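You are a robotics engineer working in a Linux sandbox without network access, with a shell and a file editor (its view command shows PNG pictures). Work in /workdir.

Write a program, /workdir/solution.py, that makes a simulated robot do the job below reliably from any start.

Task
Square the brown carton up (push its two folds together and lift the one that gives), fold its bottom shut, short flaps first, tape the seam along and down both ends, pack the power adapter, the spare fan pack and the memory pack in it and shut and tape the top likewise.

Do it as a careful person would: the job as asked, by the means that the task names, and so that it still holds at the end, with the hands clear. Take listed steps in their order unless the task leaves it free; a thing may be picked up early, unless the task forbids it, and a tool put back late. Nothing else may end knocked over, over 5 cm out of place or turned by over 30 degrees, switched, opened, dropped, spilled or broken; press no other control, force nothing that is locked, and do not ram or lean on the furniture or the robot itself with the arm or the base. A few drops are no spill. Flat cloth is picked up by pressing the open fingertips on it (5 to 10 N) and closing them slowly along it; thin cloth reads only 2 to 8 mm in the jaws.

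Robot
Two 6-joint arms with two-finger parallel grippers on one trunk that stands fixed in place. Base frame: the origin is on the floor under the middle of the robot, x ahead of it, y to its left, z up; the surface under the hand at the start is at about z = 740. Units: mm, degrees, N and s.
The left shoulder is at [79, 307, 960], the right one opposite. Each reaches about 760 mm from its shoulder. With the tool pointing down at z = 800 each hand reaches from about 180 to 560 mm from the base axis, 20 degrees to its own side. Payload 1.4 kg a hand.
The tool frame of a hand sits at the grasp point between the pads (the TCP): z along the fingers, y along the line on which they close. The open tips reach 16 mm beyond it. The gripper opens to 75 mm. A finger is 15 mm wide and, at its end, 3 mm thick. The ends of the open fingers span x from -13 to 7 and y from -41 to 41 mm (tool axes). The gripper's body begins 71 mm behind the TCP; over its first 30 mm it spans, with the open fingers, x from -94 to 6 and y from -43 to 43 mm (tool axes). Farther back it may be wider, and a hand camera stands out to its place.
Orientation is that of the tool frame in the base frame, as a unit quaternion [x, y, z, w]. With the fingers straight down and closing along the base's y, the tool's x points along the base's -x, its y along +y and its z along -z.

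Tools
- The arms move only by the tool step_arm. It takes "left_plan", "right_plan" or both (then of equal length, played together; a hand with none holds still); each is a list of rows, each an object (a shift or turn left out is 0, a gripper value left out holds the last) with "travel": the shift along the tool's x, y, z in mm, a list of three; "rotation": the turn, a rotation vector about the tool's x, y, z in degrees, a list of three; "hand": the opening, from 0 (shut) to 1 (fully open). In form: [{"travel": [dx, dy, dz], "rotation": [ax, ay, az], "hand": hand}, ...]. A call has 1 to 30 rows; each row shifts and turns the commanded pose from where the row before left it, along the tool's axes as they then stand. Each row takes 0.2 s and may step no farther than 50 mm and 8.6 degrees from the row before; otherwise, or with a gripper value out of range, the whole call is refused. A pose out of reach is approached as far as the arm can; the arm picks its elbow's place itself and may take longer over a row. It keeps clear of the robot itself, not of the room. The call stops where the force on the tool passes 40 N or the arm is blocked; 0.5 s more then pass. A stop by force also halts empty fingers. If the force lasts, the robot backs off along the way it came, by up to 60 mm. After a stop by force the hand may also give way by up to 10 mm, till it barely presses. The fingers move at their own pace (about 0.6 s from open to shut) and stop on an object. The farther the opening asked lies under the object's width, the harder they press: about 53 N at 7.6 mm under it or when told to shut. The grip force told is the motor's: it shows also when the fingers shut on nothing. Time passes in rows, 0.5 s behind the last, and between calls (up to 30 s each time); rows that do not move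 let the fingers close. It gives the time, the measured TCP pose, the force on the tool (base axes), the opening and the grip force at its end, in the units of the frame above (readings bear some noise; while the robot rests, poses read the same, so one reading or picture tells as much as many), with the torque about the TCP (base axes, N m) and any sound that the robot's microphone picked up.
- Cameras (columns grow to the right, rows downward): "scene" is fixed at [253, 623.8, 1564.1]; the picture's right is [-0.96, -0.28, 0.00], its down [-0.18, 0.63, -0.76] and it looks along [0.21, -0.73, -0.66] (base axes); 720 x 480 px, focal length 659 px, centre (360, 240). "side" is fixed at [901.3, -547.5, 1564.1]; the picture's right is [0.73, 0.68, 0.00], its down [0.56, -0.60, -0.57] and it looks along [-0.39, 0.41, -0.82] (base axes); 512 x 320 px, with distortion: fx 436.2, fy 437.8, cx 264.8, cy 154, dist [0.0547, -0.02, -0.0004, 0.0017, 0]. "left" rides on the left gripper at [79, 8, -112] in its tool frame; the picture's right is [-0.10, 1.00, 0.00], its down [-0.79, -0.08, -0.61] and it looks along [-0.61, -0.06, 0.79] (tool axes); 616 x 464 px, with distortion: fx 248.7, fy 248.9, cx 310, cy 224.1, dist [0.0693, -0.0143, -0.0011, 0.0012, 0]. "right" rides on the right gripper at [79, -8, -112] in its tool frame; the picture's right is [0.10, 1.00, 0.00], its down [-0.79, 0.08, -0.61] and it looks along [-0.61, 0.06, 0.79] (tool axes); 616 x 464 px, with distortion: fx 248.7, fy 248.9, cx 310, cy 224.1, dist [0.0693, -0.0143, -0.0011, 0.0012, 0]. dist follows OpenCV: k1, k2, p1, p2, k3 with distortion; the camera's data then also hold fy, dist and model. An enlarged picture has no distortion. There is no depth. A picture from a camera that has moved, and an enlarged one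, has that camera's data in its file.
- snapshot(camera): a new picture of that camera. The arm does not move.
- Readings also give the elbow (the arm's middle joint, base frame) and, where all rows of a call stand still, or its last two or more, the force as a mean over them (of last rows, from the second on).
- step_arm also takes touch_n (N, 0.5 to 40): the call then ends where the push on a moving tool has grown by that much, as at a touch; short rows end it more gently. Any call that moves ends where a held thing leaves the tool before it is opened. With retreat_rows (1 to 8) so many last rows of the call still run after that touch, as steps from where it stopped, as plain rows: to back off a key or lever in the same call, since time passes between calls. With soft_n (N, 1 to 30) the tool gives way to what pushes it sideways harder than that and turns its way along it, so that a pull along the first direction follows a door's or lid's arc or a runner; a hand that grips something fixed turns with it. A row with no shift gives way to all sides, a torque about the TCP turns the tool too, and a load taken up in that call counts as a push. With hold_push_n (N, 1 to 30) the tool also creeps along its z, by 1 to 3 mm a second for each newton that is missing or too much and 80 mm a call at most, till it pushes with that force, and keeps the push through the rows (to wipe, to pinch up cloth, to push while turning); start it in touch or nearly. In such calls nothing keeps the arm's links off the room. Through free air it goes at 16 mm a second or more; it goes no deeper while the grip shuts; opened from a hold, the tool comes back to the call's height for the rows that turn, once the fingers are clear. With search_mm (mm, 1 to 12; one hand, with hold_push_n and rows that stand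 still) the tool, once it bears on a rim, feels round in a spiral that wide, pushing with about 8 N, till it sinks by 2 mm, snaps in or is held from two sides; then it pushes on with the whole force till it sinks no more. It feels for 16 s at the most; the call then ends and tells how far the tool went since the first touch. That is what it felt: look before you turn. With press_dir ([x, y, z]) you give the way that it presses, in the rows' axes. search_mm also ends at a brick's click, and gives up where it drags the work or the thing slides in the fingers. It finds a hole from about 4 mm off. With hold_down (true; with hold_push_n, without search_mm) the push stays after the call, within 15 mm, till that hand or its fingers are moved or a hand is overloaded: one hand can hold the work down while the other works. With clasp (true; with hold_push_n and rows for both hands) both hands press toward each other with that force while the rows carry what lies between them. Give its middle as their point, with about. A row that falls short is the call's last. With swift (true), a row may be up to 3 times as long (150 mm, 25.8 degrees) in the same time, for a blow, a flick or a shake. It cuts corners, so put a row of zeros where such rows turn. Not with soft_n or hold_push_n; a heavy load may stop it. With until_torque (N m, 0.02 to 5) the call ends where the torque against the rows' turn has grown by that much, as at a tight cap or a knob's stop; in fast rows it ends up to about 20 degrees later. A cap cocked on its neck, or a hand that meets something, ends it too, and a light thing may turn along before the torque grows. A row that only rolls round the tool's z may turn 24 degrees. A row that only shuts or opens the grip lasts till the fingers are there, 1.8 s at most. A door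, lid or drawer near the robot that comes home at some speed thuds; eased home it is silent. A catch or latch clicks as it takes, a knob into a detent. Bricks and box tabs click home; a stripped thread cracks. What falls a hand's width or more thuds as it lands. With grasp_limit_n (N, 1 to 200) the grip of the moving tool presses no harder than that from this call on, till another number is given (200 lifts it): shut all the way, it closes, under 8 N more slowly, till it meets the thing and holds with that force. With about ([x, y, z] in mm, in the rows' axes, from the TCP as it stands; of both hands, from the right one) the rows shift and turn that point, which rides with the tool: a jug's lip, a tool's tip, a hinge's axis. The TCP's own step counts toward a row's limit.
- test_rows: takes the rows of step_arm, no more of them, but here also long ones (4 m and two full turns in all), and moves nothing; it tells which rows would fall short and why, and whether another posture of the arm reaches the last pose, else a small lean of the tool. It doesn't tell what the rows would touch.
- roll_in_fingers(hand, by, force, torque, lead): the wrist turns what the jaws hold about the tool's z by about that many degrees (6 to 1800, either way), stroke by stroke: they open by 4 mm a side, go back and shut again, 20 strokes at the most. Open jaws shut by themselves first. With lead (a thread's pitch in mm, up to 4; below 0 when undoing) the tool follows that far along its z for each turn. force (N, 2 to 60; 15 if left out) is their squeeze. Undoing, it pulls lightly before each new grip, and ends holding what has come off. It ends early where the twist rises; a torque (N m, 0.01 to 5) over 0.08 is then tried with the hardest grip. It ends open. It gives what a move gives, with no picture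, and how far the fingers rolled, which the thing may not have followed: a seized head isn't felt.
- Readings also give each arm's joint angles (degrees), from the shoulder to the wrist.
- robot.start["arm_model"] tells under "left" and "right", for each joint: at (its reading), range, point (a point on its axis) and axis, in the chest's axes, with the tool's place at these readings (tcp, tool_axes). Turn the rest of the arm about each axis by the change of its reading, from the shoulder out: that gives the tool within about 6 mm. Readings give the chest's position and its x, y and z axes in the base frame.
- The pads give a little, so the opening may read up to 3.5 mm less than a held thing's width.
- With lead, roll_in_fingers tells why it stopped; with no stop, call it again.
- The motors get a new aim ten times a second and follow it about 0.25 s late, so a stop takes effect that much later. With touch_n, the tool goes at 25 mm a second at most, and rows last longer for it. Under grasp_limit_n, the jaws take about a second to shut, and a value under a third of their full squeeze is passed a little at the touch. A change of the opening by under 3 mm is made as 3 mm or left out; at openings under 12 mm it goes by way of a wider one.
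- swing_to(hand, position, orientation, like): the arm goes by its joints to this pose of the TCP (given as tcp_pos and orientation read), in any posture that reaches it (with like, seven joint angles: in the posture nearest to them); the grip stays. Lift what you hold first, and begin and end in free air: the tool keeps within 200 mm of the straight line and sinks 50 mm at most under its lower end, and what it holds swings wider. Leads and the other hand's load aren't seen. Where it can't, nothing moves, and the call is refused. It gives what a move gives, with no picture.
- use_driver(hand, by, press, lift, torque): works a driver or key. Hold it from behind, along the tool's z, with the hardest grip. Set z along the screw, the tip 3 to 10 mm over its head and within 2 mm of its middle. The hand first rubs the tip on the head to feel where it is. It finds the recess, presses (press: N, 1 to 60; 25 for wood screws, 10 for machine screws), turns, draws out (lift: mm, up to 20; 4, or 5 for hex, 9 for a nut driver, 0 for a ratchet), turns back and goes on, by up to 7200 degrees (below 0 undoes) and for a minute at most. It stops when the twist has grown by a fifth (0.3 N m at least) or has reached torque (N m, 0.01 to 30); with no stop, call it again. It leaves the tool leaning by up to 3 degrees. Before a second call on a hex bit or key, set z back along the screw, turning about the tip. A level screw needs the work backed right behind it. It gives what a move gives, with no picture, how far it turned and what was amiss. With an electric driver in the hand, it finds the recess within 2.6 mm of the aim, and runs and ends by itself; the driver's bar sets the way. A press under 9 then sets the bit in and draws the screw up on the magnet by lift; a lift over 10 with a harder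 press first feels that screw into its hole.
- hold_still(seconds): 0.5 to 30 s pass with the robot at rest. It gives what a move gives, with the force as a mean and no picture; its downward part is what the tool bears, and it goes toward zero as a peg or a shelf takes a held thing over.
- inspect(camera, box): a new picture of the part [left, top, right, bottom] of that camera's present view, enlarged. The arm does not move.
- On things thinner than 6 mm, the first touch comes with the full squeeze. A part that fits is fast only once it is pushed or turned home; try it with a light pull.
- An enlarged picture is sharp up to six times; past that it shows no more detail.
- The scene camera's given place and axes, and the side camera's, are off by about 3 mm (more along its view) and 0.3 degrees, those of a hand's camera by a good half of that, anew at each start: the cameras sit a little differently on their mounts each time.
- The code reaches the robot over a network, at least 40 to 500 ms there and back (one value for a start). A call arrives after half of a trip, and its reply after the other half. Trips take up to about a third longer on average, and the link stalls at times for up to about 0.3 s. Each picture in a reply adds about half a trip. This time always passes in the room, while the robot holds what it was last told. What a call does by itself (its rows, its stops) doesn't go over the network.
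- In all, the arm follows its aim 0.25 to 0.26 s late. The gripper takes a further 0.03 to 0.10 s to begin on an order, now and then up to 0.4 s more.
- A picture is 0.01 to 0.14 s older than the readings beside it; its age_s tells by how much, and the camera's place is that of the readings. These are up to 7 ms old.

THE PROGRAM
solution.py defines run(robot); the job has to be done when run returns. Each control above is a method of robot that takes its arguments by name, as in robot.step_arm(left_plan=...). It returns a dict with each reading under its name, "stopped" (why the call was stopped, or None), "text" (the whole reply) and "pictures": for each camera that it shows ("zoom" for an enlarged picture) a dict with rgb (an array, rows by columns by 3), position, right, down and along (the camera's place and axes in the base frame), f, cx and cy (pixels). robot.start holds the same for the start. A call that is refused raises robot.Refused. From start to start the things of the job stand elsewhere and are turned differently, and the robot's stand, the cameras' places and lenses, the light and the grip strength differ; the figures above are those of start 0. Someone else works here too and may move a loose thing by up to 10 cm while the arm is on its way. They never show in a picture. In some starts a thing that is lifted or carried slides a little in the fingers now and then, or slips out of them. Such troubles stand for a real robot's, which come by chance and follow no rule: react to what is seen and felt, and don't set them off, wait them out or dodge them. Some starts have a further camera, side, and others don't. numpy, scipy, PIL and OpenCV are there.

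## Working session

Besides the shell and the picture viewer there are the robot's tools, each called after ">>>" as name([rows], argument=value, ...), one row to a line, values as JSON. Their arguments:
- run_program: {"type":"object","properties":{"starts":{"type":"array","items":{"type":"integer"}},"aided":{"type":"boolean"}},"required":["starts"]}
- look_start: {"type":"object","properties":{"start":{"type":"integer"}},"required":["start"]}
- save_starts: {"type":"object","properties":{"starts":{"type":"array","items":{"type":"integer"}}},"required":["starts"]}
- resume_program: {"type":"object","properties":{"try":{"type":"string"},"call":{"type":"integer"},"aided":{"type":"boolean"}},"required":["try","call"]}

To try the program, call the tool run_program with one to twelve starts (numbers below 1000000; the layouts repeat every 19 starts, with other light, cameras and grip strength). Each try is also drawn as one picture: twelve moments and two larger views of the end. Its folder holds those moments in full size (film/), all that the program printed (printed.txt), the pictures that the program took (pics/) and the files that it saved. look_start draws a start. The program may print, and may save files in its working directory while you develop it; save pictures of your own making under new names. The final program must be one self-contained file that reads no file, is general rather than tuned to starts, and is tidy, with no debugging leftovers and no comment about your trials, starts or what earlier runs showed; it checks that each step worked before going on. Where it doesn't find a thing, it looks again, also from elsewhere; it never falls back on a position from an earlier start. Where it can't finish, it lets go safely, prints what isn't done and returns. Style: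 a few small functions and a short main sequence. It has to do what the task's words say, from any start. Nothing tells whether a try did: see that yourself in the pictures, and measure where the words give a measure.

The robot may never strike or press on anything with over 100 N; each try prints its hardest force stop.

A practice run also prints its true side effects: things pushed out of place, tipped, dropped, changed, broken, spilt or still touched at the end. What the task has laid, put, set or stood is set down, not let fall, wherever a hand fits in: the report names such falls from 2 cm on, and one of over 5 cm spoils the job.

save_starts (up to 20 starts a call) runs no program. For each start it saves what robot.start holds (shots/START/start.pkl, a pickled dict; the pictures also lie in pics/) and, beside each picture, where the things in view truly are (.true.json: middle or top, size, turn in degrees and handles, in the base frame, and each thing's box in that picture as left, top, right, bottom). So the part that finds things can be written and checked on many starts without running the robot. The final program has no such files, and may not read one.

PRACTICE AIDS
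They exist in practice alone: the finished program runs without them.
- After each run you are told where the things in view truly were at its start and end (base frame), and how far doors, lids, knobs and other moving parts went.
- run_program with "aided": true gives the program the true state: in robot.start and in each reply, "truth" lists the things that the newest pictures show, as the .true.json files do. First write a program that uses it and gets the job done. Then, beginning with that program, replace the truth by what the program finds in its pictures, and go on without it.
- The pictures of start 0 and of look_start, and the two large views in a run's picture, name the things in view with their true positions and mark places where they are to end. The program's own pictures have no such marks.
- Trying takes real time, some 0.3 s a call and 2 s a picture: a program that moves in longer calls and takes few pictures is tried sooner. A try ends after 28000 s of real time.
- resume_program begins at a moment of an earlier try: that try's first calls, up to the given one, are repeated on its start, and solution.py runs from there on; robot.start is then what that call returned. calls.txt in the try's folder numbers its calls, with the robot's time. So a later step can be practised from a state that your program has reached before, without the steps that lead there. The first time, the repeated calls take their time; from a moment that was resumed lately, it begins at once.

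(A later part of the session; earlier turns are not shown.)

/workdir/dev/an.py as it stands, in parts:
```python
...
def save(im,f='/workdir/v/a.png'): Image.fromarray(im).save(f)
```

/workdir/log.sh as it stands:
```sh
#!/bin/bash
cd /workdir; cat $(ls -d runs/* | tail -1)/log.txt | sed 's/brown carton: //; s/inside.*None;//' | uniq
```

>>> resume_program(try="049_start15", call=150, aided=true)

```text
start 15: the program ran to its end; ended at 404 s after 16 calls; force stops 0; side effects: pk gun is still touched; picture: runs/053_start15/film.png
truly, at the start (base frame, mm): brown carton middle [375.0, -129.0, 750.0], turned -90.0 degrees; power adapter middle [526.0, 106.0, 763.0], turned -71.0 degrees; brown carton inside top [335.0, -129.0, 826.0], turned -90.0 degrees; spare fan pack middle [302.0, 67.0, 761.0], turned -155.0 degrees; memory pack middle [420.0, 240.0, 757.0], turned -104.0 degrees; brown carton back wall middle [375.0, -279.0, 759.0], turned to 178.0 degrees (shut 90.0, open 0.0); grey work board middle [405.0, -204.0, 744.0], turned -90.0 degrees; brown carton back bottom flap middle [292.0, -279.0, 759.0], turned to 0.0 degrees (shut 90.0, open 0.0); brown carton right wall middle [375.0, -314.0, 752.0], turned to 2.0 degrees (shut 90.0, open 0.0); brown carton back top flap middle [459.0, -278.0, 759.0], turned to 0.0 degrees (shut 90.0, open 0.0); brown carton right bottom flap middle [296.0, -314.0, 752.0], turned to -0.0 degrees (shut 90.0, open 0.0); brown carton left wall middle [375.0, -94.0, 756.0], turned to 2.0 degrees (shut 90.0, open 0.0); brown carton front bottom flap middle [291.0, -129.0, 750.0], turned to 0.0 degrees (shut 90.0, open 0.0); brown carton right top flap middle [455.0, -313.0, 752.0], turned to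 -0.0 degrees (shut 90.0, open 0.0); brown carton front top flap middle [459.0, -128.0, 750.0], turned to 0.0 degrees (shut 90.0, open 0.0); brown carton left bottom flap middle [295.0, -94.0, 756.0], turned to 0.0 degrees (shut 90.0, open 0.0)
truly, at the end (base frame, mm): brown carton middle [340.0, -197.0, 869.0], turned -52.0 degrees; power adapter middle [526.0, 106.0, 763.0], turned -71.0 degrees; brown carton inside top [401.0, -150.0, 909.0], turned -52.0 degrees; spare fan pack middle [300.0, 85.0, 761.0], turned -158.0 degrees; memory pack middle [420.0, 242.0, 757.0], turned -103.0 degrees; red tape gun middle [448.0, -308.0, 1135.0], turned -35.0 degrees; brown carton left wall middle [332.0, -62.0, 869.0], turned to 89.5 degrees (shut 90.0, open 0.0); brown carton left bottom flap middle [355.0, -93.0, 911.0], turned to 90.3 degrees (shut 90.0, open 0.0); brown carton left top flap middle [333.0, -63.0, 790.0], turned to 1.0 degrees (shut 90.0, open 0.0); brown carton front bottom flap middle [370.0, -174.0, 915.0], turned to 90.2 degrees (shut 90.0, open 0.0); brown carton back bottom flap middle [432.0, -127.0, 915.0], turned to 90.3 degrees (shut 90.0, open 0.0); brown carton back wall middle [462.0, -104.0, 869.0], turned to 90.5 degrees (shut 90.0, open 0.0); brown carton right bottom flap middle [447.0, -208.0, 911.0], turned to 90.0 degrees (shut 90.0, open 0.0); brown carton front top flap middle [341.0, -197.0, 786.0], turned to 0.9 degrees (shut 90.0, open 0.0); brown carton back top flap middle [462.0, -104.0, 786.0], turned to 0.5 degrees (shut 90.0, open 0.0); brown carton right wall middle [470.0, -239.0, 869.0], turned to 89.5 degrees (shut 90.0, open 0.0)
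truly, parts that move: brown carton back wall turns from 90 (shut) to 0 (open) degrees: 178 at the start, 90.5 to 178 on the way, 90.5 at the end; brown carton back bottom flap turns from 90 (shut) to 0 (open) degrees: 0 at the start, 0 to 90.3 on the way, 90.3 at the end; brown carton right wall turns from 90 (shut) to 0 (open) degrees: 2 at the start, 2 to 89.5 on the way, 89.5 at the end; brown carton back top flap turns from 90 (shut) to 0 (open) degrees: 0 at the start, 0 to 0.5 on the way, 0.5 at the end; brown carton right bottom flap turns from 90 (shut) to 0 (open) degrees: -0 at the start, -0 to 90 on the way, 90 at the end; brown carton left wall turns from 90 (shut) to 0 (open) degrees: 2 at the start, 2 to 89.5 on the way, 89.5 at the end; brown carton front bottom flap turns from 90 (shut) to 0 (open) degrees: 0 at the start, 0 to 90.3 on the way, 90.2 at the end; brown carton right top flap turns from 90 (shut) to 0 (open) degrees: -0 at the start, -0 to -0 on the way, -0 at the end
```

```bash
cd /workdir; ./log.sh | sed 's/ w90 bb=90 fb=90 lb=90 rb=90//'; python3 -c "
from PIL import Image; import glob
Image.open(sorted(glob.glob('/workdir/runs/*/s01*left.png'))[-1]).crop((200,130,440,330)).resize((480,400)).save('v/a.png')"
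```

```text
((136, -5, 44), (0, 0, 0)) roller [138.6  -5.2  48.5] nose 41 ax [ 0.3 -0.8] Fc [ 0.2 -0.9  3.1] true-read [ 6.6 -1.5 -2.7]
((133, -5, 28), (0, 0, 0)) roller [134.2  -2.9  32.9] nose 25 ax [ 0.8 -0.5] Fc [ 1.2 -0.7  1. ] true-read [ 3.4 -2.2 -4.1]
      heard: rip
((122, -5, 28), (-4, 0, 0)) roller [122.2   1.3  33.5] nose 24 ax [ 1.3 -0.3] Fc [ 4.   1.4 -0.1] true-read [ 5.3 -1.1 -2.8]
      heard: rip
((122, -5, 18), (-4, 0, 0)) roller [122.    1.4  26.4] nose 24 ax [ 1.3 -0.5] Fc [ 5.7 -1.4  1.2] true-read [ 5.9 -1.5 -3.1]
((122, -5, 8), (-4, 0, 0)) roller [122.2   0.6  16.5] nose 24 ax [ 1.1 -0.4] Fc [ 3.6 -0.1  1.5] true-read [ 5.  -1.6 -2.2]
      heard: rip
((122, -5, -2), (-4, 0, 0)) roller [123.    0.2   6.3] nose 24 ax [ 1.  -0.5] Fc [ 4.5 -0.5  2.9] true-read [ 4.6 -1.6 -2.3]
((122, -5, -12), (-4, 0, 0)) roller [123.4   0.6  -3.8] nose 24 ax [ 1.1 -0.4] Fc [ 5.4 -0.1  2.6] true-read [ 3.9 -1.6 -2.9]
((122, -5, -22), (-4, 0, 0)) roller [123.2  -0.4 -13.7] nose 24 ax [ 1.  -0.5] Fc [ 4.4 -0.1  1.5] true-read [ 4.4 -1.1 -2.3]
{'name': 'red tape gun', 'centre': [257.0, 36.0, 957.0], 'size': [307.0, 125.0, 58.0], 'yaw': -49.0, 'tilt': 93, 'foot_top_z': [837.0, 1077.0], 'handles': [[198.0, 107.0, 979.0]]}
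((123, -3, -22), (-3, 0, 0)) roller [121.2   0.7 -17. ] nose 36 ax [ 0.9 -0.1] Fc [ 5.1 -1.5  0.4] true-read [ 6.1 -2.  -3.3]
((123, -3, -22), (-3, 0, 0)) roller [119.9  -2.  -15.9] nose 47 ax [ 1.1 -0.6] Fc [ 4.  -0.7  1. ] true-read [ 7.7 -2.4 -2.4]
      heard: snap
((123, -3, -22), (-3, 0, 0)) roller [124.1 -12.9  -5.2] nose 60 ax [ 0.8 -2.6] Fc [4.1 0.5 3.2] true-read [ 8.8 -2.9 -0.3]
((160, -3, -20), (0, 0, 0)) roller [162.8  -4.  -14.9] nose 59 ax [ 0.5 -0.9] Fc [ 1.6 -0.   1.5] true-read [ 6.9 -2.7 -2.2]
```

View /workdir/v/a.png

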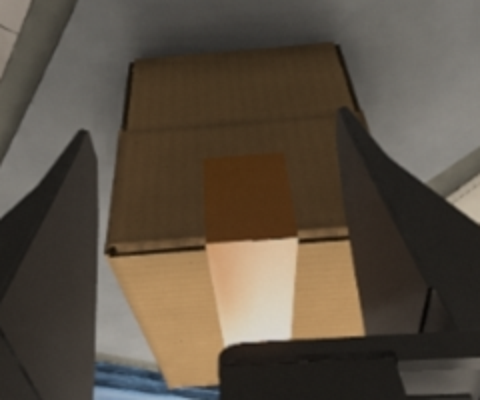

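```bash
cd /workdir/dev; ls -la; cat core.py motion.py
```

```text
total 200
drwxr-xr-x 2 agent agent 4096 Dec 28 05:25 .
drwxr-xr-x 8 agent agent 4096 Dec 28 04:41 ..
-rw-r--r-- 1 agent agent 1034 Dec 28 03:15 an.py
-rw-r--r-- 1 agent agent  644 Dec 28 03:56 body.py
-rw-r--r-- 1 agent agent 1484 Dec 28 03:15 cam.py
-rw-r--r-- 1 agent agent 3457 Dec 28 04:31 cart.py
-rw-r--r-- 1 agent agent 4591 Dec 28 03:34 core.py
-rw-r--r-- 1 agent agent 3531 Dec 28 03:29 dbg.py
-rw-r--r-- 1 agent agent 2029 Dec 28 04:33 dry.py
-rw-r--r-- 1 agent agent 1088 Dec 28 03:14 e1.py
-rw-r--r-- 1 agent agent 1558 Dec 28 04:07 e10.py
-rw-r--r-- 1 agent agent 1501 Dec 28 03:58 e11.py
-rw-r--r-- 1 agent agent 1782 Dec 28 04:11 e12.py
-rw-r--r-- 1 agent agent 1033 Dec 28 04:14 e13.py
-rw-r--r-- 1 agent agent 2167 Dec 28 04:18 e14.py
-rw-r--r-- 1 agent agent  996 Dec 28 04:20 e15.py
-rw-r--r-- 1 agent agent 2290 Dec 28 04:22 e16.py
-rw-r--r-- 1 agent agent  964 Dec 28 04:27 e17.py
-rw-r--r-- 1 agent agent 2665 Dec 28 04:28 e18.py
-rw-r--r-- 1 agent agent 2129 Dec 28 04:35 e19.py
-rw-r--r-- 1 agent agent  366 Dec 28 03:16 e2.py
-rw-r--r-- 1 agent agent 2510 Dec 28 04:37 e20.py
-rw-r--r-- 1 agent agent 1996 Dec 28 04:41 e21.py
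-rw-r--r-- 1 agent agent 2021 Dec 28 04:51 e22.py
-rw-r--r-- 1 agent agent  777 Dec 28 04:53 e23.py
-rw-r--r-- 1 agent agent 1498 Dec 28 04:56 e24.py
-rw-r--r-- 1 agent agent 1138 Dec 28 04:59 e25.py
-rw-r--r-- 1 agent agent 1095 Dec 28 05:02 e26.py
-rw-r--r-- 1 agent agent  699 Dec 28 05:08 e27.py
-rw-r--r-- 1 agent agent  590 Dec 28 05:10 e28.py
-rw-r--r-- 1 agent agent  687 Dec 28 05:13 e29.py
-rw-r--r-- 1 agent agent 1302 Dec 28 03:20 e3.py
-rw-r--r-- 1 agent agent 1597 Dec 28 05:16 e30.py
-rw-r--r-- 1 agent agent  606 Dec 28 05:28 e31.py
-rw-r--r-- 1 agent agent  423 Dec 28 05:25 e32.py
-rw-r--r-- 1 agent agent 1441 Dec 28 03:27 e4.py
-rw-r--r-- 1 agent agent 2115 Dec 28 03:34 e5.py
-rw-r--r-- 1 agent agent 1182 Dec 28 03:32 e6.py
-rw-r--r-- 1 agent agent 1178 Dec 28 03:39 e7.py
-rw-r--r-- 1 agent agent  975 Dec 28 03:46 e8.py
-rw-r--r-- 1 agent agent 1367 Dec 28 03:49 e9.py
-rw-r--r-- 1 agent agent 2078 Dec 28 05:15 geom.py
-rw-r--r-- 1 agent agent 3516 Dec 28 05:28 gunx.py
-rw-r--r-- 1 agent agent  542 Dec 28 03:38 layouts.py
-rwxr-xr-x 1 agent agent  189 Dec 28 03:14 mk.sh
-rw-r--r-- 1 agent agent 3480 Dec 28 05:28 motion.py
-rw-r--r-- 1 agent agent 2522 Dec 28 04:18 plan.py
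-rw-r--r-- 1 agent agent  395 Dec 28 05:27 t.py
-rw-r--r-- 1 agent agent  671 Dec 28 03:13 t_ik.py
import math
import numpy as np
import cv2
from scipy.spatial.transform import Rotation

LIMITS = np.array([[-148, 173], [-88, 118], [2, 175], [-88, 88], [2, 178], [-118, 118]], float)
SIDE = {'left': 1.0, 'right': -1.0}


def rot(axis, deg):
    v = np.eye(3)['xyz'.index(axis)] if isinstance(axis, str) else unit(axis)
    return Rotation.from_rotvec(v * math.radians(deg)).as_matrix()


def unit(v):
    v = np.asarray(v, float)
    return v / np.linalg.norm(v)


def pose(p=(0, 0, 0), R=None):
    T = np.eye(4)
    T[:3, 3] = p
    if R is not None:
        T[:3, :3] = R
    return T


def inv(T):
    return pose(-T[:3, :3].T @ T[:3, 3], T[:3, :3].T)


def apply(T, p):
    return np.asarray(p, float) @ T[:3, :3].T + T[:3, 3]


def rotvec(R):
    return np.degrees(Rotation.from_matrix(R).as_rotvec())


def from_rotvec(v):
    return Rotation.from_rotvec(np.radians(v)).as_matrix()


def between(A, B, t):
    return pose(A[:3, 3] + t * (B[:3, 3] - A[:3, 3]), A[:3, :3] @ from_rotvec(t * rotvec(A[:3, :3].T @ B[:3, :3])))


def down(yaw=0.0):
    return rot('z', yaw) @ np.diag([-1.0, 1.0, -1.0])


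def link_frames(hand, q):
    """Frames of the arm's links, from the shoulder to the tool, at joint angles q."""
    s = -SIDE[hand]
    T = pose((60, 300 * SIDE[hand], 960), rot('z', s * q[0]))
    frames = []
    for shift, turn in (((20, 0, 0), rot('y', q[1])), ((0, 0, 264), rot('y', q[2])), ((-60, 0, 245), rot('y', q[3])),
                        ((0, 0, 74), rot('x', s * (q[4] - 90))), ((0, 0, 35.3), rot('z', s * q[5])), ((44, 0, 131), None)):
        T = T @ pose(shift, turn)
        frames.append(T)
    return frames


def joints_for(hand, T):
    """Elbow-up joint angles for a tool pose, or None beyond the arm's length."""
    s = -SIDE[hand]
    w = apply(T, (-44, 0, -166.3)) - (60, 300 * SIDE[hand], 960)
    yaw = math.degrees(math.atan2(w[1], w[0]))
    R = rot('z', -yaw) @ T[:3, :3]
    swing = -math.degrees(math.asin(np.clip(R[1, 2], -1, 1)))
    pitch = math.degrees(math.atan2(R[0, 2], R[2, 2]))
    pitch += 360 * (pitch < -45)
    rest = (rot('y', pitch) @ rot('x', swing)).T @ R
    roll = math.degrees(math.atan2(rest[1, 0], rest[0, 0]))
    r = math.hypot(w[0], w[1]) - 20 - 74 * math.sin(math.radians(pitch))
    z = w[2] - 74 * math.cos(math.radians(pitch))
    upper, fore = 264.0, math.hypot(60, 245)
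    c = (r * r + z * z - upper ** 2 - fore ** 2) / (2 * upper * fore)
    if abs(c) > 1:
        return None
    bend = math.acos(c)
    shoulder = math.degrees(math.atan2(r, z) - math.atan2(fore * math.sin(bend), upper + fore * c))
    elbow = math.degrees(bend + math.atan2(60, 245))
    return np.array([s * yaw, shoulder, elbow, pitch - shoulder - elbow, s * swing + 90, s * roll])


def joint_margin(hand, T):
    q = joints_for(hand, T)
    if q is None:
        return -99.0
    return float(min(np.min(q - LIMITS[:, 0]), np.min(LIMITS[:, 1] - q), q[2] - 24))


def aim(z, x):
    """Tool axes with the fingers along z and the camera's side as near to x as may be."""
    z = unit(z)
    x = unit(np.asarray(x, float) - z * np.dot(x, z))
    return np.column_stack([x, np.cross(z, x), z])


def tip_at(p, R):
    """Tool pose that puts the finger tips at p."""
    return pose(np.asarray(p, float) - R @ (0, 0, 16), R)


STIFFNESS = np.array([80, 80, 80, 10, 10, 10.0]) * 1000


def jacobian(hand, q, point):
    """Shift (mm) and turn (rad) of a point on the tool for a radian of each joint."""
    s = -SIDE[hand]
    f = link_frames(hand, q)
    axes = [np.array([0, 0, s]), f[0][:3, 1], f[1][:3, 1], f[2][:3, 1], s * f[3][:3, 0], s * f[4][:3, 2]]
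    origins = [np.array([60, 300 * SIDE[hand], 960])] + [T[:3, 3] for T in f[:5]]
    return np.array([np.r_[np.cross(a, point - o), a] for a, o in zip(axes, origins)]).T


def pushing(hand, T, force, point=None):
    """The command at which the soft arm, held up at pose T, pushes with this force."""
    q = joints_for(hand, T)
    J = jacobian(hand, q, apply(T, (0, 0, 12)) if point is None else np.asarray(point, float))
    return link_frames(hand, q + np.degrees(J[:3].T @ force / STIFFNESS))[-1]


def leaned(hand, point, R, offset=(0, 0, 16), margin=10.0):
    """Pose with the tool's point `offset` at `point`, leaned outward as little as the reach asks."""
    out = np.asarray(point, float) - (60, 300 * SIDE[hand], 0)
    axis = np.cross(out, (0, 0, 1))
    options = [pose(point - rot(axis, a) @ R @ offset, rot(axis, a) @ R) for a in range(0, 80, 2)]
    return next((T for T in options if joint_margin(hand, T) >= margin), max(options, key=lambda T: joint_margin(hand, T)))


class Rig:
    """The two arms: keeps each hand's commanded pose and turns poses into rows."""

    def __init__(self, robot):
        self.robot = robot
        self.last = robot.start
        self.cmd = {h: self.read(h) for h in SIDE}

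    def read(self, hand):
        return pose(self.last[hand + '_tcp_pos'], Rotation.from_quat(self.last[hand + '_orientation']).as_matrix())

    def force(self, hand):
        return np.array(self.last[hand + '_wrist_force'])

    def width(self, hand):
        return self.last[hand + '_gripper_width']

    def play(self, paths, grips=None, **options):
        """Run equally long lists of poses, one pose a row."""
        count = len(next(iter(paths.values())))
        for hand, path in paths.items():
            worst = min(path, key=lambda T: joint_margin(hand, T))
            if joint_margin(hand, worst) < 0:
                print('REACH', hand, worst[:3, 3], joints_for(hand, worst))
                raise RuntimeError('reach')
        for first in range(0, count, 30):
            plans = {}
            for hand, path in paths.items():
                rows = []
                for T in path[first:first + 30]:
                    step = inv(self.cmd[hand]) @ T
                    rows.append({'travel': step[:3, 3].tolist(), 'rotation': rotvec(step[:3, :3]).tolist()})
                    self.cmd[hand] = T
                if grips and grips.get(hand) is not None:
                    rows[0]['hand'] = grips[hand] / 75.0
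                plans[hand + '_plan'] = rows
            self.last = self.robot.step_arm(**plans, **options)
            if 'out of reach' in self.last['text'] or 'short by' in self.last['text']:
                print([line for line in self.last['text'].split('\n') if 'short by' in line or 'out of reach' in line])
            if 'heard' in self.last['text']:
                print('     ', [line for line in self.last['text'].split('\n') if 'heard' in line][0])
            if self.last['stopped']:
                print('stopped', self.last['stopped'])
                self.cmd = {h: self.read(h) for h in SIDE}
                return False
        return True

    def move(self, left=None, right=None, step=30.0, turn=7.0, grips=None, **options):
        """Move straight through the way points given for one or both hands."""
        goals = {h: g if isinstance(g, list) else [g] for h, g in (('left', left), ('right', right)) if g is not None}
        paths = {h: [] for h in goals}
        for k in range(len(next(iter(goals.values())))):
            starts = {h: paths[h][-1] if paths[h] else self.cmd[h] for h in goals}
            gaps = [inv(starts[h]) @ goals[h][k] for h in goals]
            n = max(1, *(math.ceil(max(np.linalg.norm(g[:3, 3]) / step, np.linalg.norm(rotvec(g[:3, :3])) / turn)) for g in gaps))
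            for h in goals:
                paths[h] += [between(starts[h], goals[h][k], (i + 1) / n) for i in range(n)]
        return self.play(paths, grips, **options)

    def grip(self, hand, width, **options):
        return self.play({hand: [self.cmd[hand]] * 3}, {hand: width}, **options)

    def settle(self, hand, T, tolerance=1.0, tries=4):
        """Bring the measured pose to T, making up for the joints' friction."""
        for _ in range(tries):
            miss = T[:3, 3] - self.read(hand)[:3, 3]
            if np.linalg.norm(miss) < tolerance:
                break
            self.move(**{hand: pose(self.cmd[hand][:3, 3] + 0.8 * miss, T[:3, :3])})
```

```bash
cd /workdir/dev; cat dbg.py body.py cart.py gunx.py plan.py; cat mk.sh dry.py
```

```text
from PIL import Image
import pickle
np.set_printoptions(precision=1, suppress=True, linewidth=200)
_n = [0]


def show(rig, tag=''):
    out = f'{tag} t={rig.last["time"]}'
    for h in SIDE:
        T = rig.read(h); C = rig.cmd[h]
        out += f' | {h[0]} {T[:3,3]} err {T[:3,3]-C[:3,3]} {rotvec(T[:3,:3]@C[:3,:3].T)} F {rig.force(h)} w {rig.width(h)}'
    extra = [l for l in rig.last['text'].split('\n') if not l.startswith(('time', 'left_', 'right_', 'chest', 'left joints', 'right joints', 'taken'))]
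    print(out, extra if extra else '')


def truth(rig, r=None):
    return {t['name'].replace('brown carton ', ''): t for t in (r or rig.last).get('truth', [])}


def tshow(rig, r=None):
    T = truth(rig, r)
    s = ''
    for k in ('brown carton', 'inside', 'red tape gun'):
        if k in T: s += f" {k}: {T[k].get('centre', T[k].get('top'))} y{T[k].get('yaw')} t{T[k].get('tilt')};"
    s += ' ' + ' '.join(f"{''.join(w[0:2] for w in k.split()[:2])}={t['now']:.0f}" for k, t in sorted(T.items()) if 'now' in t)
    print('   ', s)


def snap(rig, cam, tag='', box=None):
    r = rig.robot.inspect(camera=cam, box=box) if box else rig.robot.snapshot(camera=cam)
    p = r['pictures']['zoom' if box else cam]
    _n[0] += 1
    name = f's{_n[0]:02d}_{tag}_{cam}'
    Image.fromarray(p['rgb']).save(name + '.png')
    pickle.dump({'pic': p, 'truth': r.get('truth'), 'last': {k: v for k, v in rig.last.items() if k != 'pictures'}}, open(name + '.pkl', 'wb'))
    return r


def proj(p, X):
    d = np.asarray(X, float) - p['position']
    return np.array([d @ p['right'] / (d @ p['along']) * p['f'] + p['cx'], d @ p['down'] / (d @ p['along']) * p['f'] + p['cy']])


def zoom(rig, cam, X, half, tag=''):
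    p = _cams.get(cam)
    if p is None:
        p = _cams[cam] = rig.robot.snapshot(camera=cam)['pictures'][cam]
    u, v = proj(p, X); H, W = p['rgb'].shape[:2]
    a = half * p['f'] / np.linalg.norm(np.asarray(X) - p['position']); b = a * H / W
    u = np.clip(u, a, W - a); v = np.clip(v, b, H - b)
    return snap(rig, cam, tag, [int(max(0, u - a)), int(max(0, v - b)), int(min(W, u + a)), int(min(H, v + b))])
_cams = {}
import builtins
_log = open('log.txt', 'w')
def print(*a, **k):
    builtins.print(*a, **k, file=_log, flush=True)


def walls(g):
    T = truth(g)
    return [T[k]['now'] for k in ('left wall', 'right wall') if k in T] + [180 - T[k]['now'] for k in ('back wall',) if k in T]


def brief(g, tag=''):
    T = truth(g); c = T.get('brown carton', {})
    print(tag, ' | '.join(f'{g.read(h)[:3,3]} F{g.force(h)}' for h in SIDE), 'walls', np.array(walls(g)), c.get('centre'), c.get('yaw'), c.get('tilt'))


class Counted:
    def __init__(self, robot, n=0):
        self._r, self.n, self.start, self.Refused = robot, n, robot.start, robot.Refused

    def __getattr__(self, k):
        f = getattr(self._r, k)
        def call(**a):
            self.n += 1
            return f(**a)
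        return call


def checkpoint(g, name, **state):
    d = {k: v for k, v in g.__dict__.items() if k != 'robot'}
    pickle.dump((g.robot.n, d, state, _cams), open(f'cp_{name}.pkl', 'wb'))
    print('CHECKPOINT', name, g.robot.n)


def begin(robot, cp=None):
    if cp is None:
        g = Rig(Counted(robot)); _cams.update(robot.start['pictures'])
        return g, {}
    import glob
    n, d, state, cams = pickle.load(open(glob.glob(f'/workdir/runs/{cp[0]}*/cp_{cp[1]}.pkl')[0], 'rb'))
    g = Rig.__new__(Rig); g.__dict__.update(d); g.robot = Counted(robot, n); _cams.update(cams)
    return g, state


def hand_points(hand, width):
    """Points on the outline of a hand, in its tool frame."""
    w = width / 2
    half = [(0, w + 2, 16), (-12, w + 5, 5), (5, w + 5, 5), (-45, w + 8, -25), (6, w + 15, -25), (-82, w + 10, -62), (6, w + 26, -62),
            (-94, 48, -75), (6, 48, -75), (-94, 48, -100), (6, 48, -100), (-44, 32, -130), (-44, 36, -166)]
    camera = [(79 + a, 8 * SIDE[hand] + b, -112 + c) for a, b, c in ((18, 0, 0), (0, 18, 0), (0, -18, 0), (0, 0, 18), (0, 0, -18), (-40, 0, -5))]
    return np.array(half + [(x, -y, z) for x, y, z in half] + camera + [(-76, 0, -130), (-12, 0, -130), (-80, 0, -166), (-8, 0, -166)], float)

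def carton_truth(g, r=None):
    """Carton frame from the truth: X along the seam, Z toward the bottom flaps."""
    T = truth(g, r); c = np.array(T['brown carton']['centre'], float)
    Z = None
    for k in ('left wall', 'right wall', 'back wall'):
        if k in T: Z = unit(T[k]['axis'])
    X = None
    if 'back bottom flap' in T: X = -unit(T['back bottom flap']['axis'])
    elif 'front bottom flap' in T: X = unit(T['front bottom flap']['axis'])
    elif 'back top flap' in T: X = unit(T['back top flap']['axis'])
    elif 'front top flap' in T: X = -unit(T['front top flap']['axis'])
    if Z is None or X is None: return None
    R = aim(Z, X)
    w = math.radians(np.mean(walls(g)) if r is None and walls(g) else 90)
    return pose(c - 76.7 * (R[:, 1] * math.sin(w) + R[:, 0] * math.cos(w)), R)
def cshow(g, tag='', r=None):
    C = carton_truth(g, r); T = truth(g, r)
    fl = ' '.join(f"{''.join(w[0] for w in k.split()[:2])}={t['now']:.0f}" for k, t in sorted(T.items()) if 'now' in t)
    print(tag, None if C is None else (C[:3, 3], C[:3, 0] * 100, C[:3, 2] * 100), fl, 'F', g.force('left'), g.force('right'))
    return C

def flap_at(end, a, r, along=0.0, off=5.0):
    """Point on the outside of a flap in the carton frame, and the way to push it. end: (+-1,0) short, (0,+-1) long."""
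    e = np.array([end[0], end[1], 0.0]); t = math.radians(a); Z = np.array([0, 0, 1.0])
    hinge = e * (111.75, 76.7, 0) + Z * (41.5 if end[0] else 45.5)
    n = e * math.cos(t) + Z * math.sin(t)
    return hinge + r * (Z * math.cos(t) - e * math.sin(t)) + off * n + along * np.abs(e[[1, 0, 2]]), -n
def press(hand, C, R, p, F=(0, 0, 0), offset=(0, 0, 16)):
    T = eased(hand, apply(C, p), C[:3, :3] @ R, offset, margin=12)
    return pushing(hand, T, C[:3, :3] @ np.asarray(F, float))
def fold(hand, C, R, end, a, r=55, along=0, k=4.5):
    p, d = flap_at(end, a, r, along)
    return press(hand, C, R, p, d * k * 55 / r * np.clip(0.35 + a / 140, 0, 1) * (a > 0))
def wedge(hand, C, R, end, a, along=0.0, slope=41, s=22, T0=None, lean=22):
    """Command that holds a flap at angle a with a steep push on its edge."""
    T0 = T0 or (240 if end[0] else 420)
    e = np.array([end[0], end[1], 0.0]); Z = np.array([0, 0, 1.0])
    g = math.radians(max(a, slope))
    p = flap_at(end, a, 76, along, 0)[0] + s * (e * math.sin(g) - Z * math.cos(g)) + 4 * (e * math.cos(g) + Z * math.sin(g))
    lean = math.radians(np.clip(90 - a, 0, lean))
    F = T0 * np.clip(0.4 + a / 25, 0, 1) / ((76 if a < slope else 76 - s) * max(math.sin(math.radians(a) + lean), 0.3))
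    return press(hand, C, R, p, F * (-e * math.sin(lean) - Z * math.cos(lean)))
def watch(g, C, tag='', limit=25):
    N = cshow(g, tag)
    if N is not None and (np.linalg.norm(N[:3, 3] - C[:3, 3]) > limit or np.linalg.norm(rotvec(N[:3, :3] @ C[:3, :3].T)) > 12 or abs(np.mean(walls(g)) - 88) > 14):
        zoom(g, 'side', C[:3, 3] + (0, 0, 50), 300); raise SystemExit
    return N
def cshow(g, tag='', r=None):
    C = carton_truth(g, r); T = truth(g, r)
    fl = ' '.join(f"{''.join(w[0] for w in k.split()[:2])}={t['now']:.0f}" for k, t in sorted(T.items()) if 'now' in t and ('bottom' in k or abs(t['now']) > 3 and 'top' in k))
    print(tag, None if C is None else f"{C[:3, 3].round()} y{math.degrees(math.atan2(C[1, 0], C[0, 0])):.0f} t{math.degrees(math.acos(min(1, C[2, 2]))):.0f} w{np.mean(walls(g)):.0f}", fl, 'F', g.force('left').round(), g.force('right').round())
    return C

ROLLER = np.array([141.5, -50.5, 0])
def gun_cmd(G, HOLD, F=(0, 0, 0)):
    T = G @ HOLD
    q = joints_for('right', T)
    assert joint_margin('right', T) > 0, q
    tau = jacobian('right', q, apply(G, (20, -5, -3)))[:3].T @ (0, 0, 5.2) + jacobian('right', q, apply(G, ROLLER))[:3].T @ F
    return link_frames('right', q + np.degrees(tau / STIFFNESS))[-1]
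def gun_at(p, nose, yaw=0):
    R = rot('z', yaw) @ rot('y', nose) @ rot('x', 90)
    return pose(np.array(p) - R @ ROLLER, R)
def gshow(g, HOLD, tag=''):
    G = g.read('right') @ inv(HOLD); T = truth(g); t = T.get('red tape gun', {}); c = T.get('brown carton', {})
    print(tag, 'roller', apply(G, ROLLER), 'nose', round(math.degrees(math.atan2(-G[2, 0], G[2, 1]))), 'F', g.force('right'), 'L', g.read('left')[:3, 3], g.force('left'), 'gun', t.get('centre'), G[:3, 3], 'c', c.get('centre'), c.get('yaw'),
          [l for l in g.last['text'].split('\n') if not l.startswith(('time', 'left_', 'right_', 'chest', 'left j', 'right j', 'taken'))])
def gun_hold(tilt, x=-50, sign=1):
    t = math.radians(tilt)
    return tip_at((x, -17.5, -14), aim((math.sin(t), 0, -math.cos(t)), (sign, 0, 0)))
def on_path(s, gap=0.0, top=47.5, end=113.5):
    """Roller's middle and the way it presses, s mm along the tape (0 = middle of the seam)."""
    r = 12 + gap; a = abs(s); e = np.sign(s) or 1
    t = np.clip((a - end) / 19, 0, 1) * math.pi / 2
    n = np.array([e * math.sin(t), 0, math.cos(t)])
    return np.array([e * min(a, end), 0, top - max(a - end - 19, 0)]) + r * n, -n
def nose_at(s): return np.interp(s, (-135, -110, -40, 100, 125), (96, 78, 58, 48, 42))
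def rol(g, C, H, p, nose, F=(0, 0, 0)):
    return gun_cmd(C @ gun_at(p, nose, 180), H, C[:3, :3] @ np.array(F, float))
def tshow(g, C, H, tag):
    G = inv(C) @ g.read('right') @ inv(H)
    t = truth(g).get('red tape gun'); d = t and C[:3, :3].T @ (t['centre'] - (C @ G)[:3, 3])
    print(f'{tag} roller {apply(G, ROLLER)} nose {math.degrees(math.atan2(-G[2, 0], G[2, 1])):.0f} ax {G[[0, 2], 2] * 57.3} Fc {C[:3, :3].T @ g.force("right") + (0, 0, 5.2)} true-read {d}')
    x = [l for l in g.last['text'].split('\n') if not l.startswith(('time', 'left_', 'right_', 'chest', 'left j', 'right j', 'taken', 'stops so', 'heard'))]
    if x: print('     ', x)
def fixcmd(g, H):
    import glob
    B = pickle.load(open(glob.glob('/workdir/runs/042*/cp_held.pkl')[0], 'rb'))[1]['cmd']['right']
    g.cmd['right'] = gun_cmd(B @ inv(H), H) @ inv(B) @ g.cmd['right']
def hold(g, hand, F, rows=15):
    d = g.read(hand)[:3, :3].T @ (0, 0, -1)
    return g.play({hand: [g.cmd[hand]] * rows}, hold_push_n=F, press_dir=d.tolist(), hold_down=True)
def guess(g, h):
    T = g.read(h); q = joints_for(h, T)
    w = np.r_[g.force(h), 1000 * np.array(g.last[h + '_torque'])]
    g.cmd[h] = link_frames(h, q - np.degrees(jacobian(h, q, T[:3, 3]).T @ w / STIFFNESS))[-1]
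def leave(g, h, T):
    guess(g, h); g.move(**{h: T}); g.cmd[h] = g.read(h)
def lookat(hand, eye, target):
    d = unit(np.array(target, float) - eye)
    R = aim(d, (0, 0, -1)) @ rot('y', 37.7)
    return pose(eye - R @ (79, 8 * SIDE[hand], -112), R)
def endwall(g, C, H):
    leave(g, 'left', press('left', C, aim((-0.5, 0.7, -0.5), (0, 0, -1)), (50, -130, 110)))
    g.move(right=[rol(g, C, H, (170, 0, 110), 60), rol(g, C, H, (-130, 60, 110), 80)])
    g.move(left=[press('left', C, aim((-0.7, 0.3, -0.7), (0, 0, -1)), (200, -50, 130)), lookat('left', apply(C, (330, 0, 190)), apply(C, (110, 0, 0)))], grips={'left': 75})
    snap(g, 'left')


def margins(hand, p, R):
    """Least distance (degrees) from a joint limit for many tool poses at once."""
    s = -SIDE[hand]
    w = p + R @ (-44, 0, -166.3) - (60, 300 * SIDE[hand], 960)
    yaw = np.arctan2(w[..., 1], w[..., 0])
    c, n = np.cos(yaw)[..., None], np.sin(yaw)[..., None]
    ahead, aside, up = c * R[..., 0, :] + n * R[..., 1, :], c * R[..., 1, :] - n * R[..., 0, :], R[..., 2, :]
    swing = -np.arcsin(np.clip(aside[..., 2], -1, 1))
    pitch = np.arctan2(ahead[..., 2], up[..., 2])
    pitch = pitch + 2 * np.pi * (pitch < -np.pi / 4)
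    roll = np.arctan2(aside[..., 0], aside[..., 1])
    r = np.hypot(w[..., 0], w[..., 1]) - 20 - 74 * np.sin(pitch)
    z = w[..., 2] - 74 * np.cos(pitch)
    upper, fore = 264.0, math.hypot(60, 245)
    reach = (r * r + z * z - upper ** 2 - fore ** 2) / (2 * upper * fore)
    bend = np.arccos(np.clip(reach, -1, 1))
    shoulder = np.arctan2(r, z) - np.arctan2(fore * np.sin(bend), upper + fore * np.cos(bend))
    elbow = bend + math.atan2(60, 245)
    q = np.degrees(np.stack([s * yaw, shoulder, elbow, pitch - shoulder - elbow, s * swing + np.pi / 2, s * roll], -1))
    least = np.minimum(np.minimum(q - LIMITS[:, 0], LIMITS[:, 1] - q).min(-1), q[..., 2] - 24)
    return np.where(reach > 1, -11 - 100 * (reach - 1), least)


def all_turns(step=10):
    """Tool axes for a grid of leans and rolls."""
    turns = []
    for lean in range(0, 91, step):
        for way in np.arange(0, 360, 360 / max(1, round(360 / step * math.sin(math.radians(lean))))):
            tilt = rot('z', way) @ rot('y', -lean) @ rot('z', -way)
            turns += [tilt @ down(roll) for roll in range(0, 360, 15)]
    return np.array(turns)


TURNS = all_turns()


def box_gap(points, T, half):
    """Distance of points from a box, below zero inside it."""
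    d = np.abs(apply(inv(T), points)) - half
    return np.linalg.norm(np.maximum(d, 0), axis=-1) + np.minimum(d.max(-1), 0)


NUDGES = np.array(sorted(((x, y, z) for x in range(-60, 61, 5) for y in range(-60, 61, 5) for z in range(-60, 61, 10)), key=np.linalg.norm))
NUDGE_SIZE, NUDGES = np.linalg.norm(NUDGES, axis=1), from_rotvec(NUDGES)


def eased(hand, point, R, offset=(0, 0, 16), margin=10.0):
    """Pose with the tool's point `offset` at `point`, turned from R as little as the reach asks."""
    turns = NUDGES @ R
    places = point - turns @ np.asarray(offset, float)
    best = np.argmin(NUDGE_SIZE + 10 * np.maximum(margin - margins(hand, places, turns), 0))
    return pose(places[best], turns[best])
#!/bin/bash
# usage: mk.sh part1 part2 ...  -> /workdir/solution.py
cd /workdir/dev; cat "$@" > /workdir/solution.py; python3 -c "import ast;ast.parse(open('/workdir/solution.py').read())"
"""Runs solution.py against a kinematic stand-in, to catch reach errors and typos before a real try."""
import sys, os, runpy, pickle, glob, numpy as np, tempfile
from scipy.spatial.transform import Rotation as Ro
sys.path.insert(0,'/workdir/dev'); import geom
class Dry:
    n = 0
    class Refused(Exception): pass
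    def __init__(s, last):
        s.start = s.last = dict(last); s.pics = pickle.load(open('/workdir/shots/15/start.pkl', 'rb'))['pictures']; s.start['pictures'] = s.pics
    def step_arm(s, **k):
        s.last = dict(s.last, stopped=None, text='')
        for h in ('left', 'right'):
            p = np.array(s.last[h + '_tcp_pos'], float); R = Ro.from_quat(s.last[h + '_orientation'])
            for r in k.get(h + '_plan', []):
                if 'hand' in r: s.last[h + '_gripper_width'] = 75 * r['hand']
                p = p + R.apply(r['travel']); R = R * Ro.from_rotvec(np.radians(r['rotation']))
            s.last[h + '_tcp_pos'] = list(p); s.last[h + '_orientation'] = list(R.as_quat())
        s.n += 1; P = [geom.arm_cloud(h, geom.pose(s.last[h + '_tcp_pos'], Ro.from_quat(s.last[h + '_orientation']).as_matrix()), s.last[h + '_gripper_width']) for h in ('left', 'right')]
        d = geom.gap(*P)
        if d < 25: print('call', s.n, 'arms', round(d), 'apart')
        return s.last
    def hold_still(s, **k): return s.last
    def snapshot(s, camera): return dict(s.last, pictures={camera: s.pics[camera]})
    def inspect(s, camera, box): return dict(s.last, pictures={'zoom': s.pics[camera]})
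if len(sys.argv) > 2: last = pickle.load(open(glob.glob(f'/workdir/runs/{sys.argv[1]}*/cp_{sys.argv[2]}.pkl')[0], 'rb'))[1]['last']
else: last = pickle.load(open(f'/workdir/shots/{sys.argv[1]}/start.pkl', 'rb'))
os.makedirs('/tmp/dry', exist_ok=True); os.chdir('/tmp/dry')
try: runpy.run_path('/workdir/solution.py')['run'](Dry(last)); print('dry ok')
except Exception:
    import traceback; print(''.join(traceback.format_exc().splitlines(True)[-9:])); os.system('tail -2 log.txt | cut -c1-250')
```

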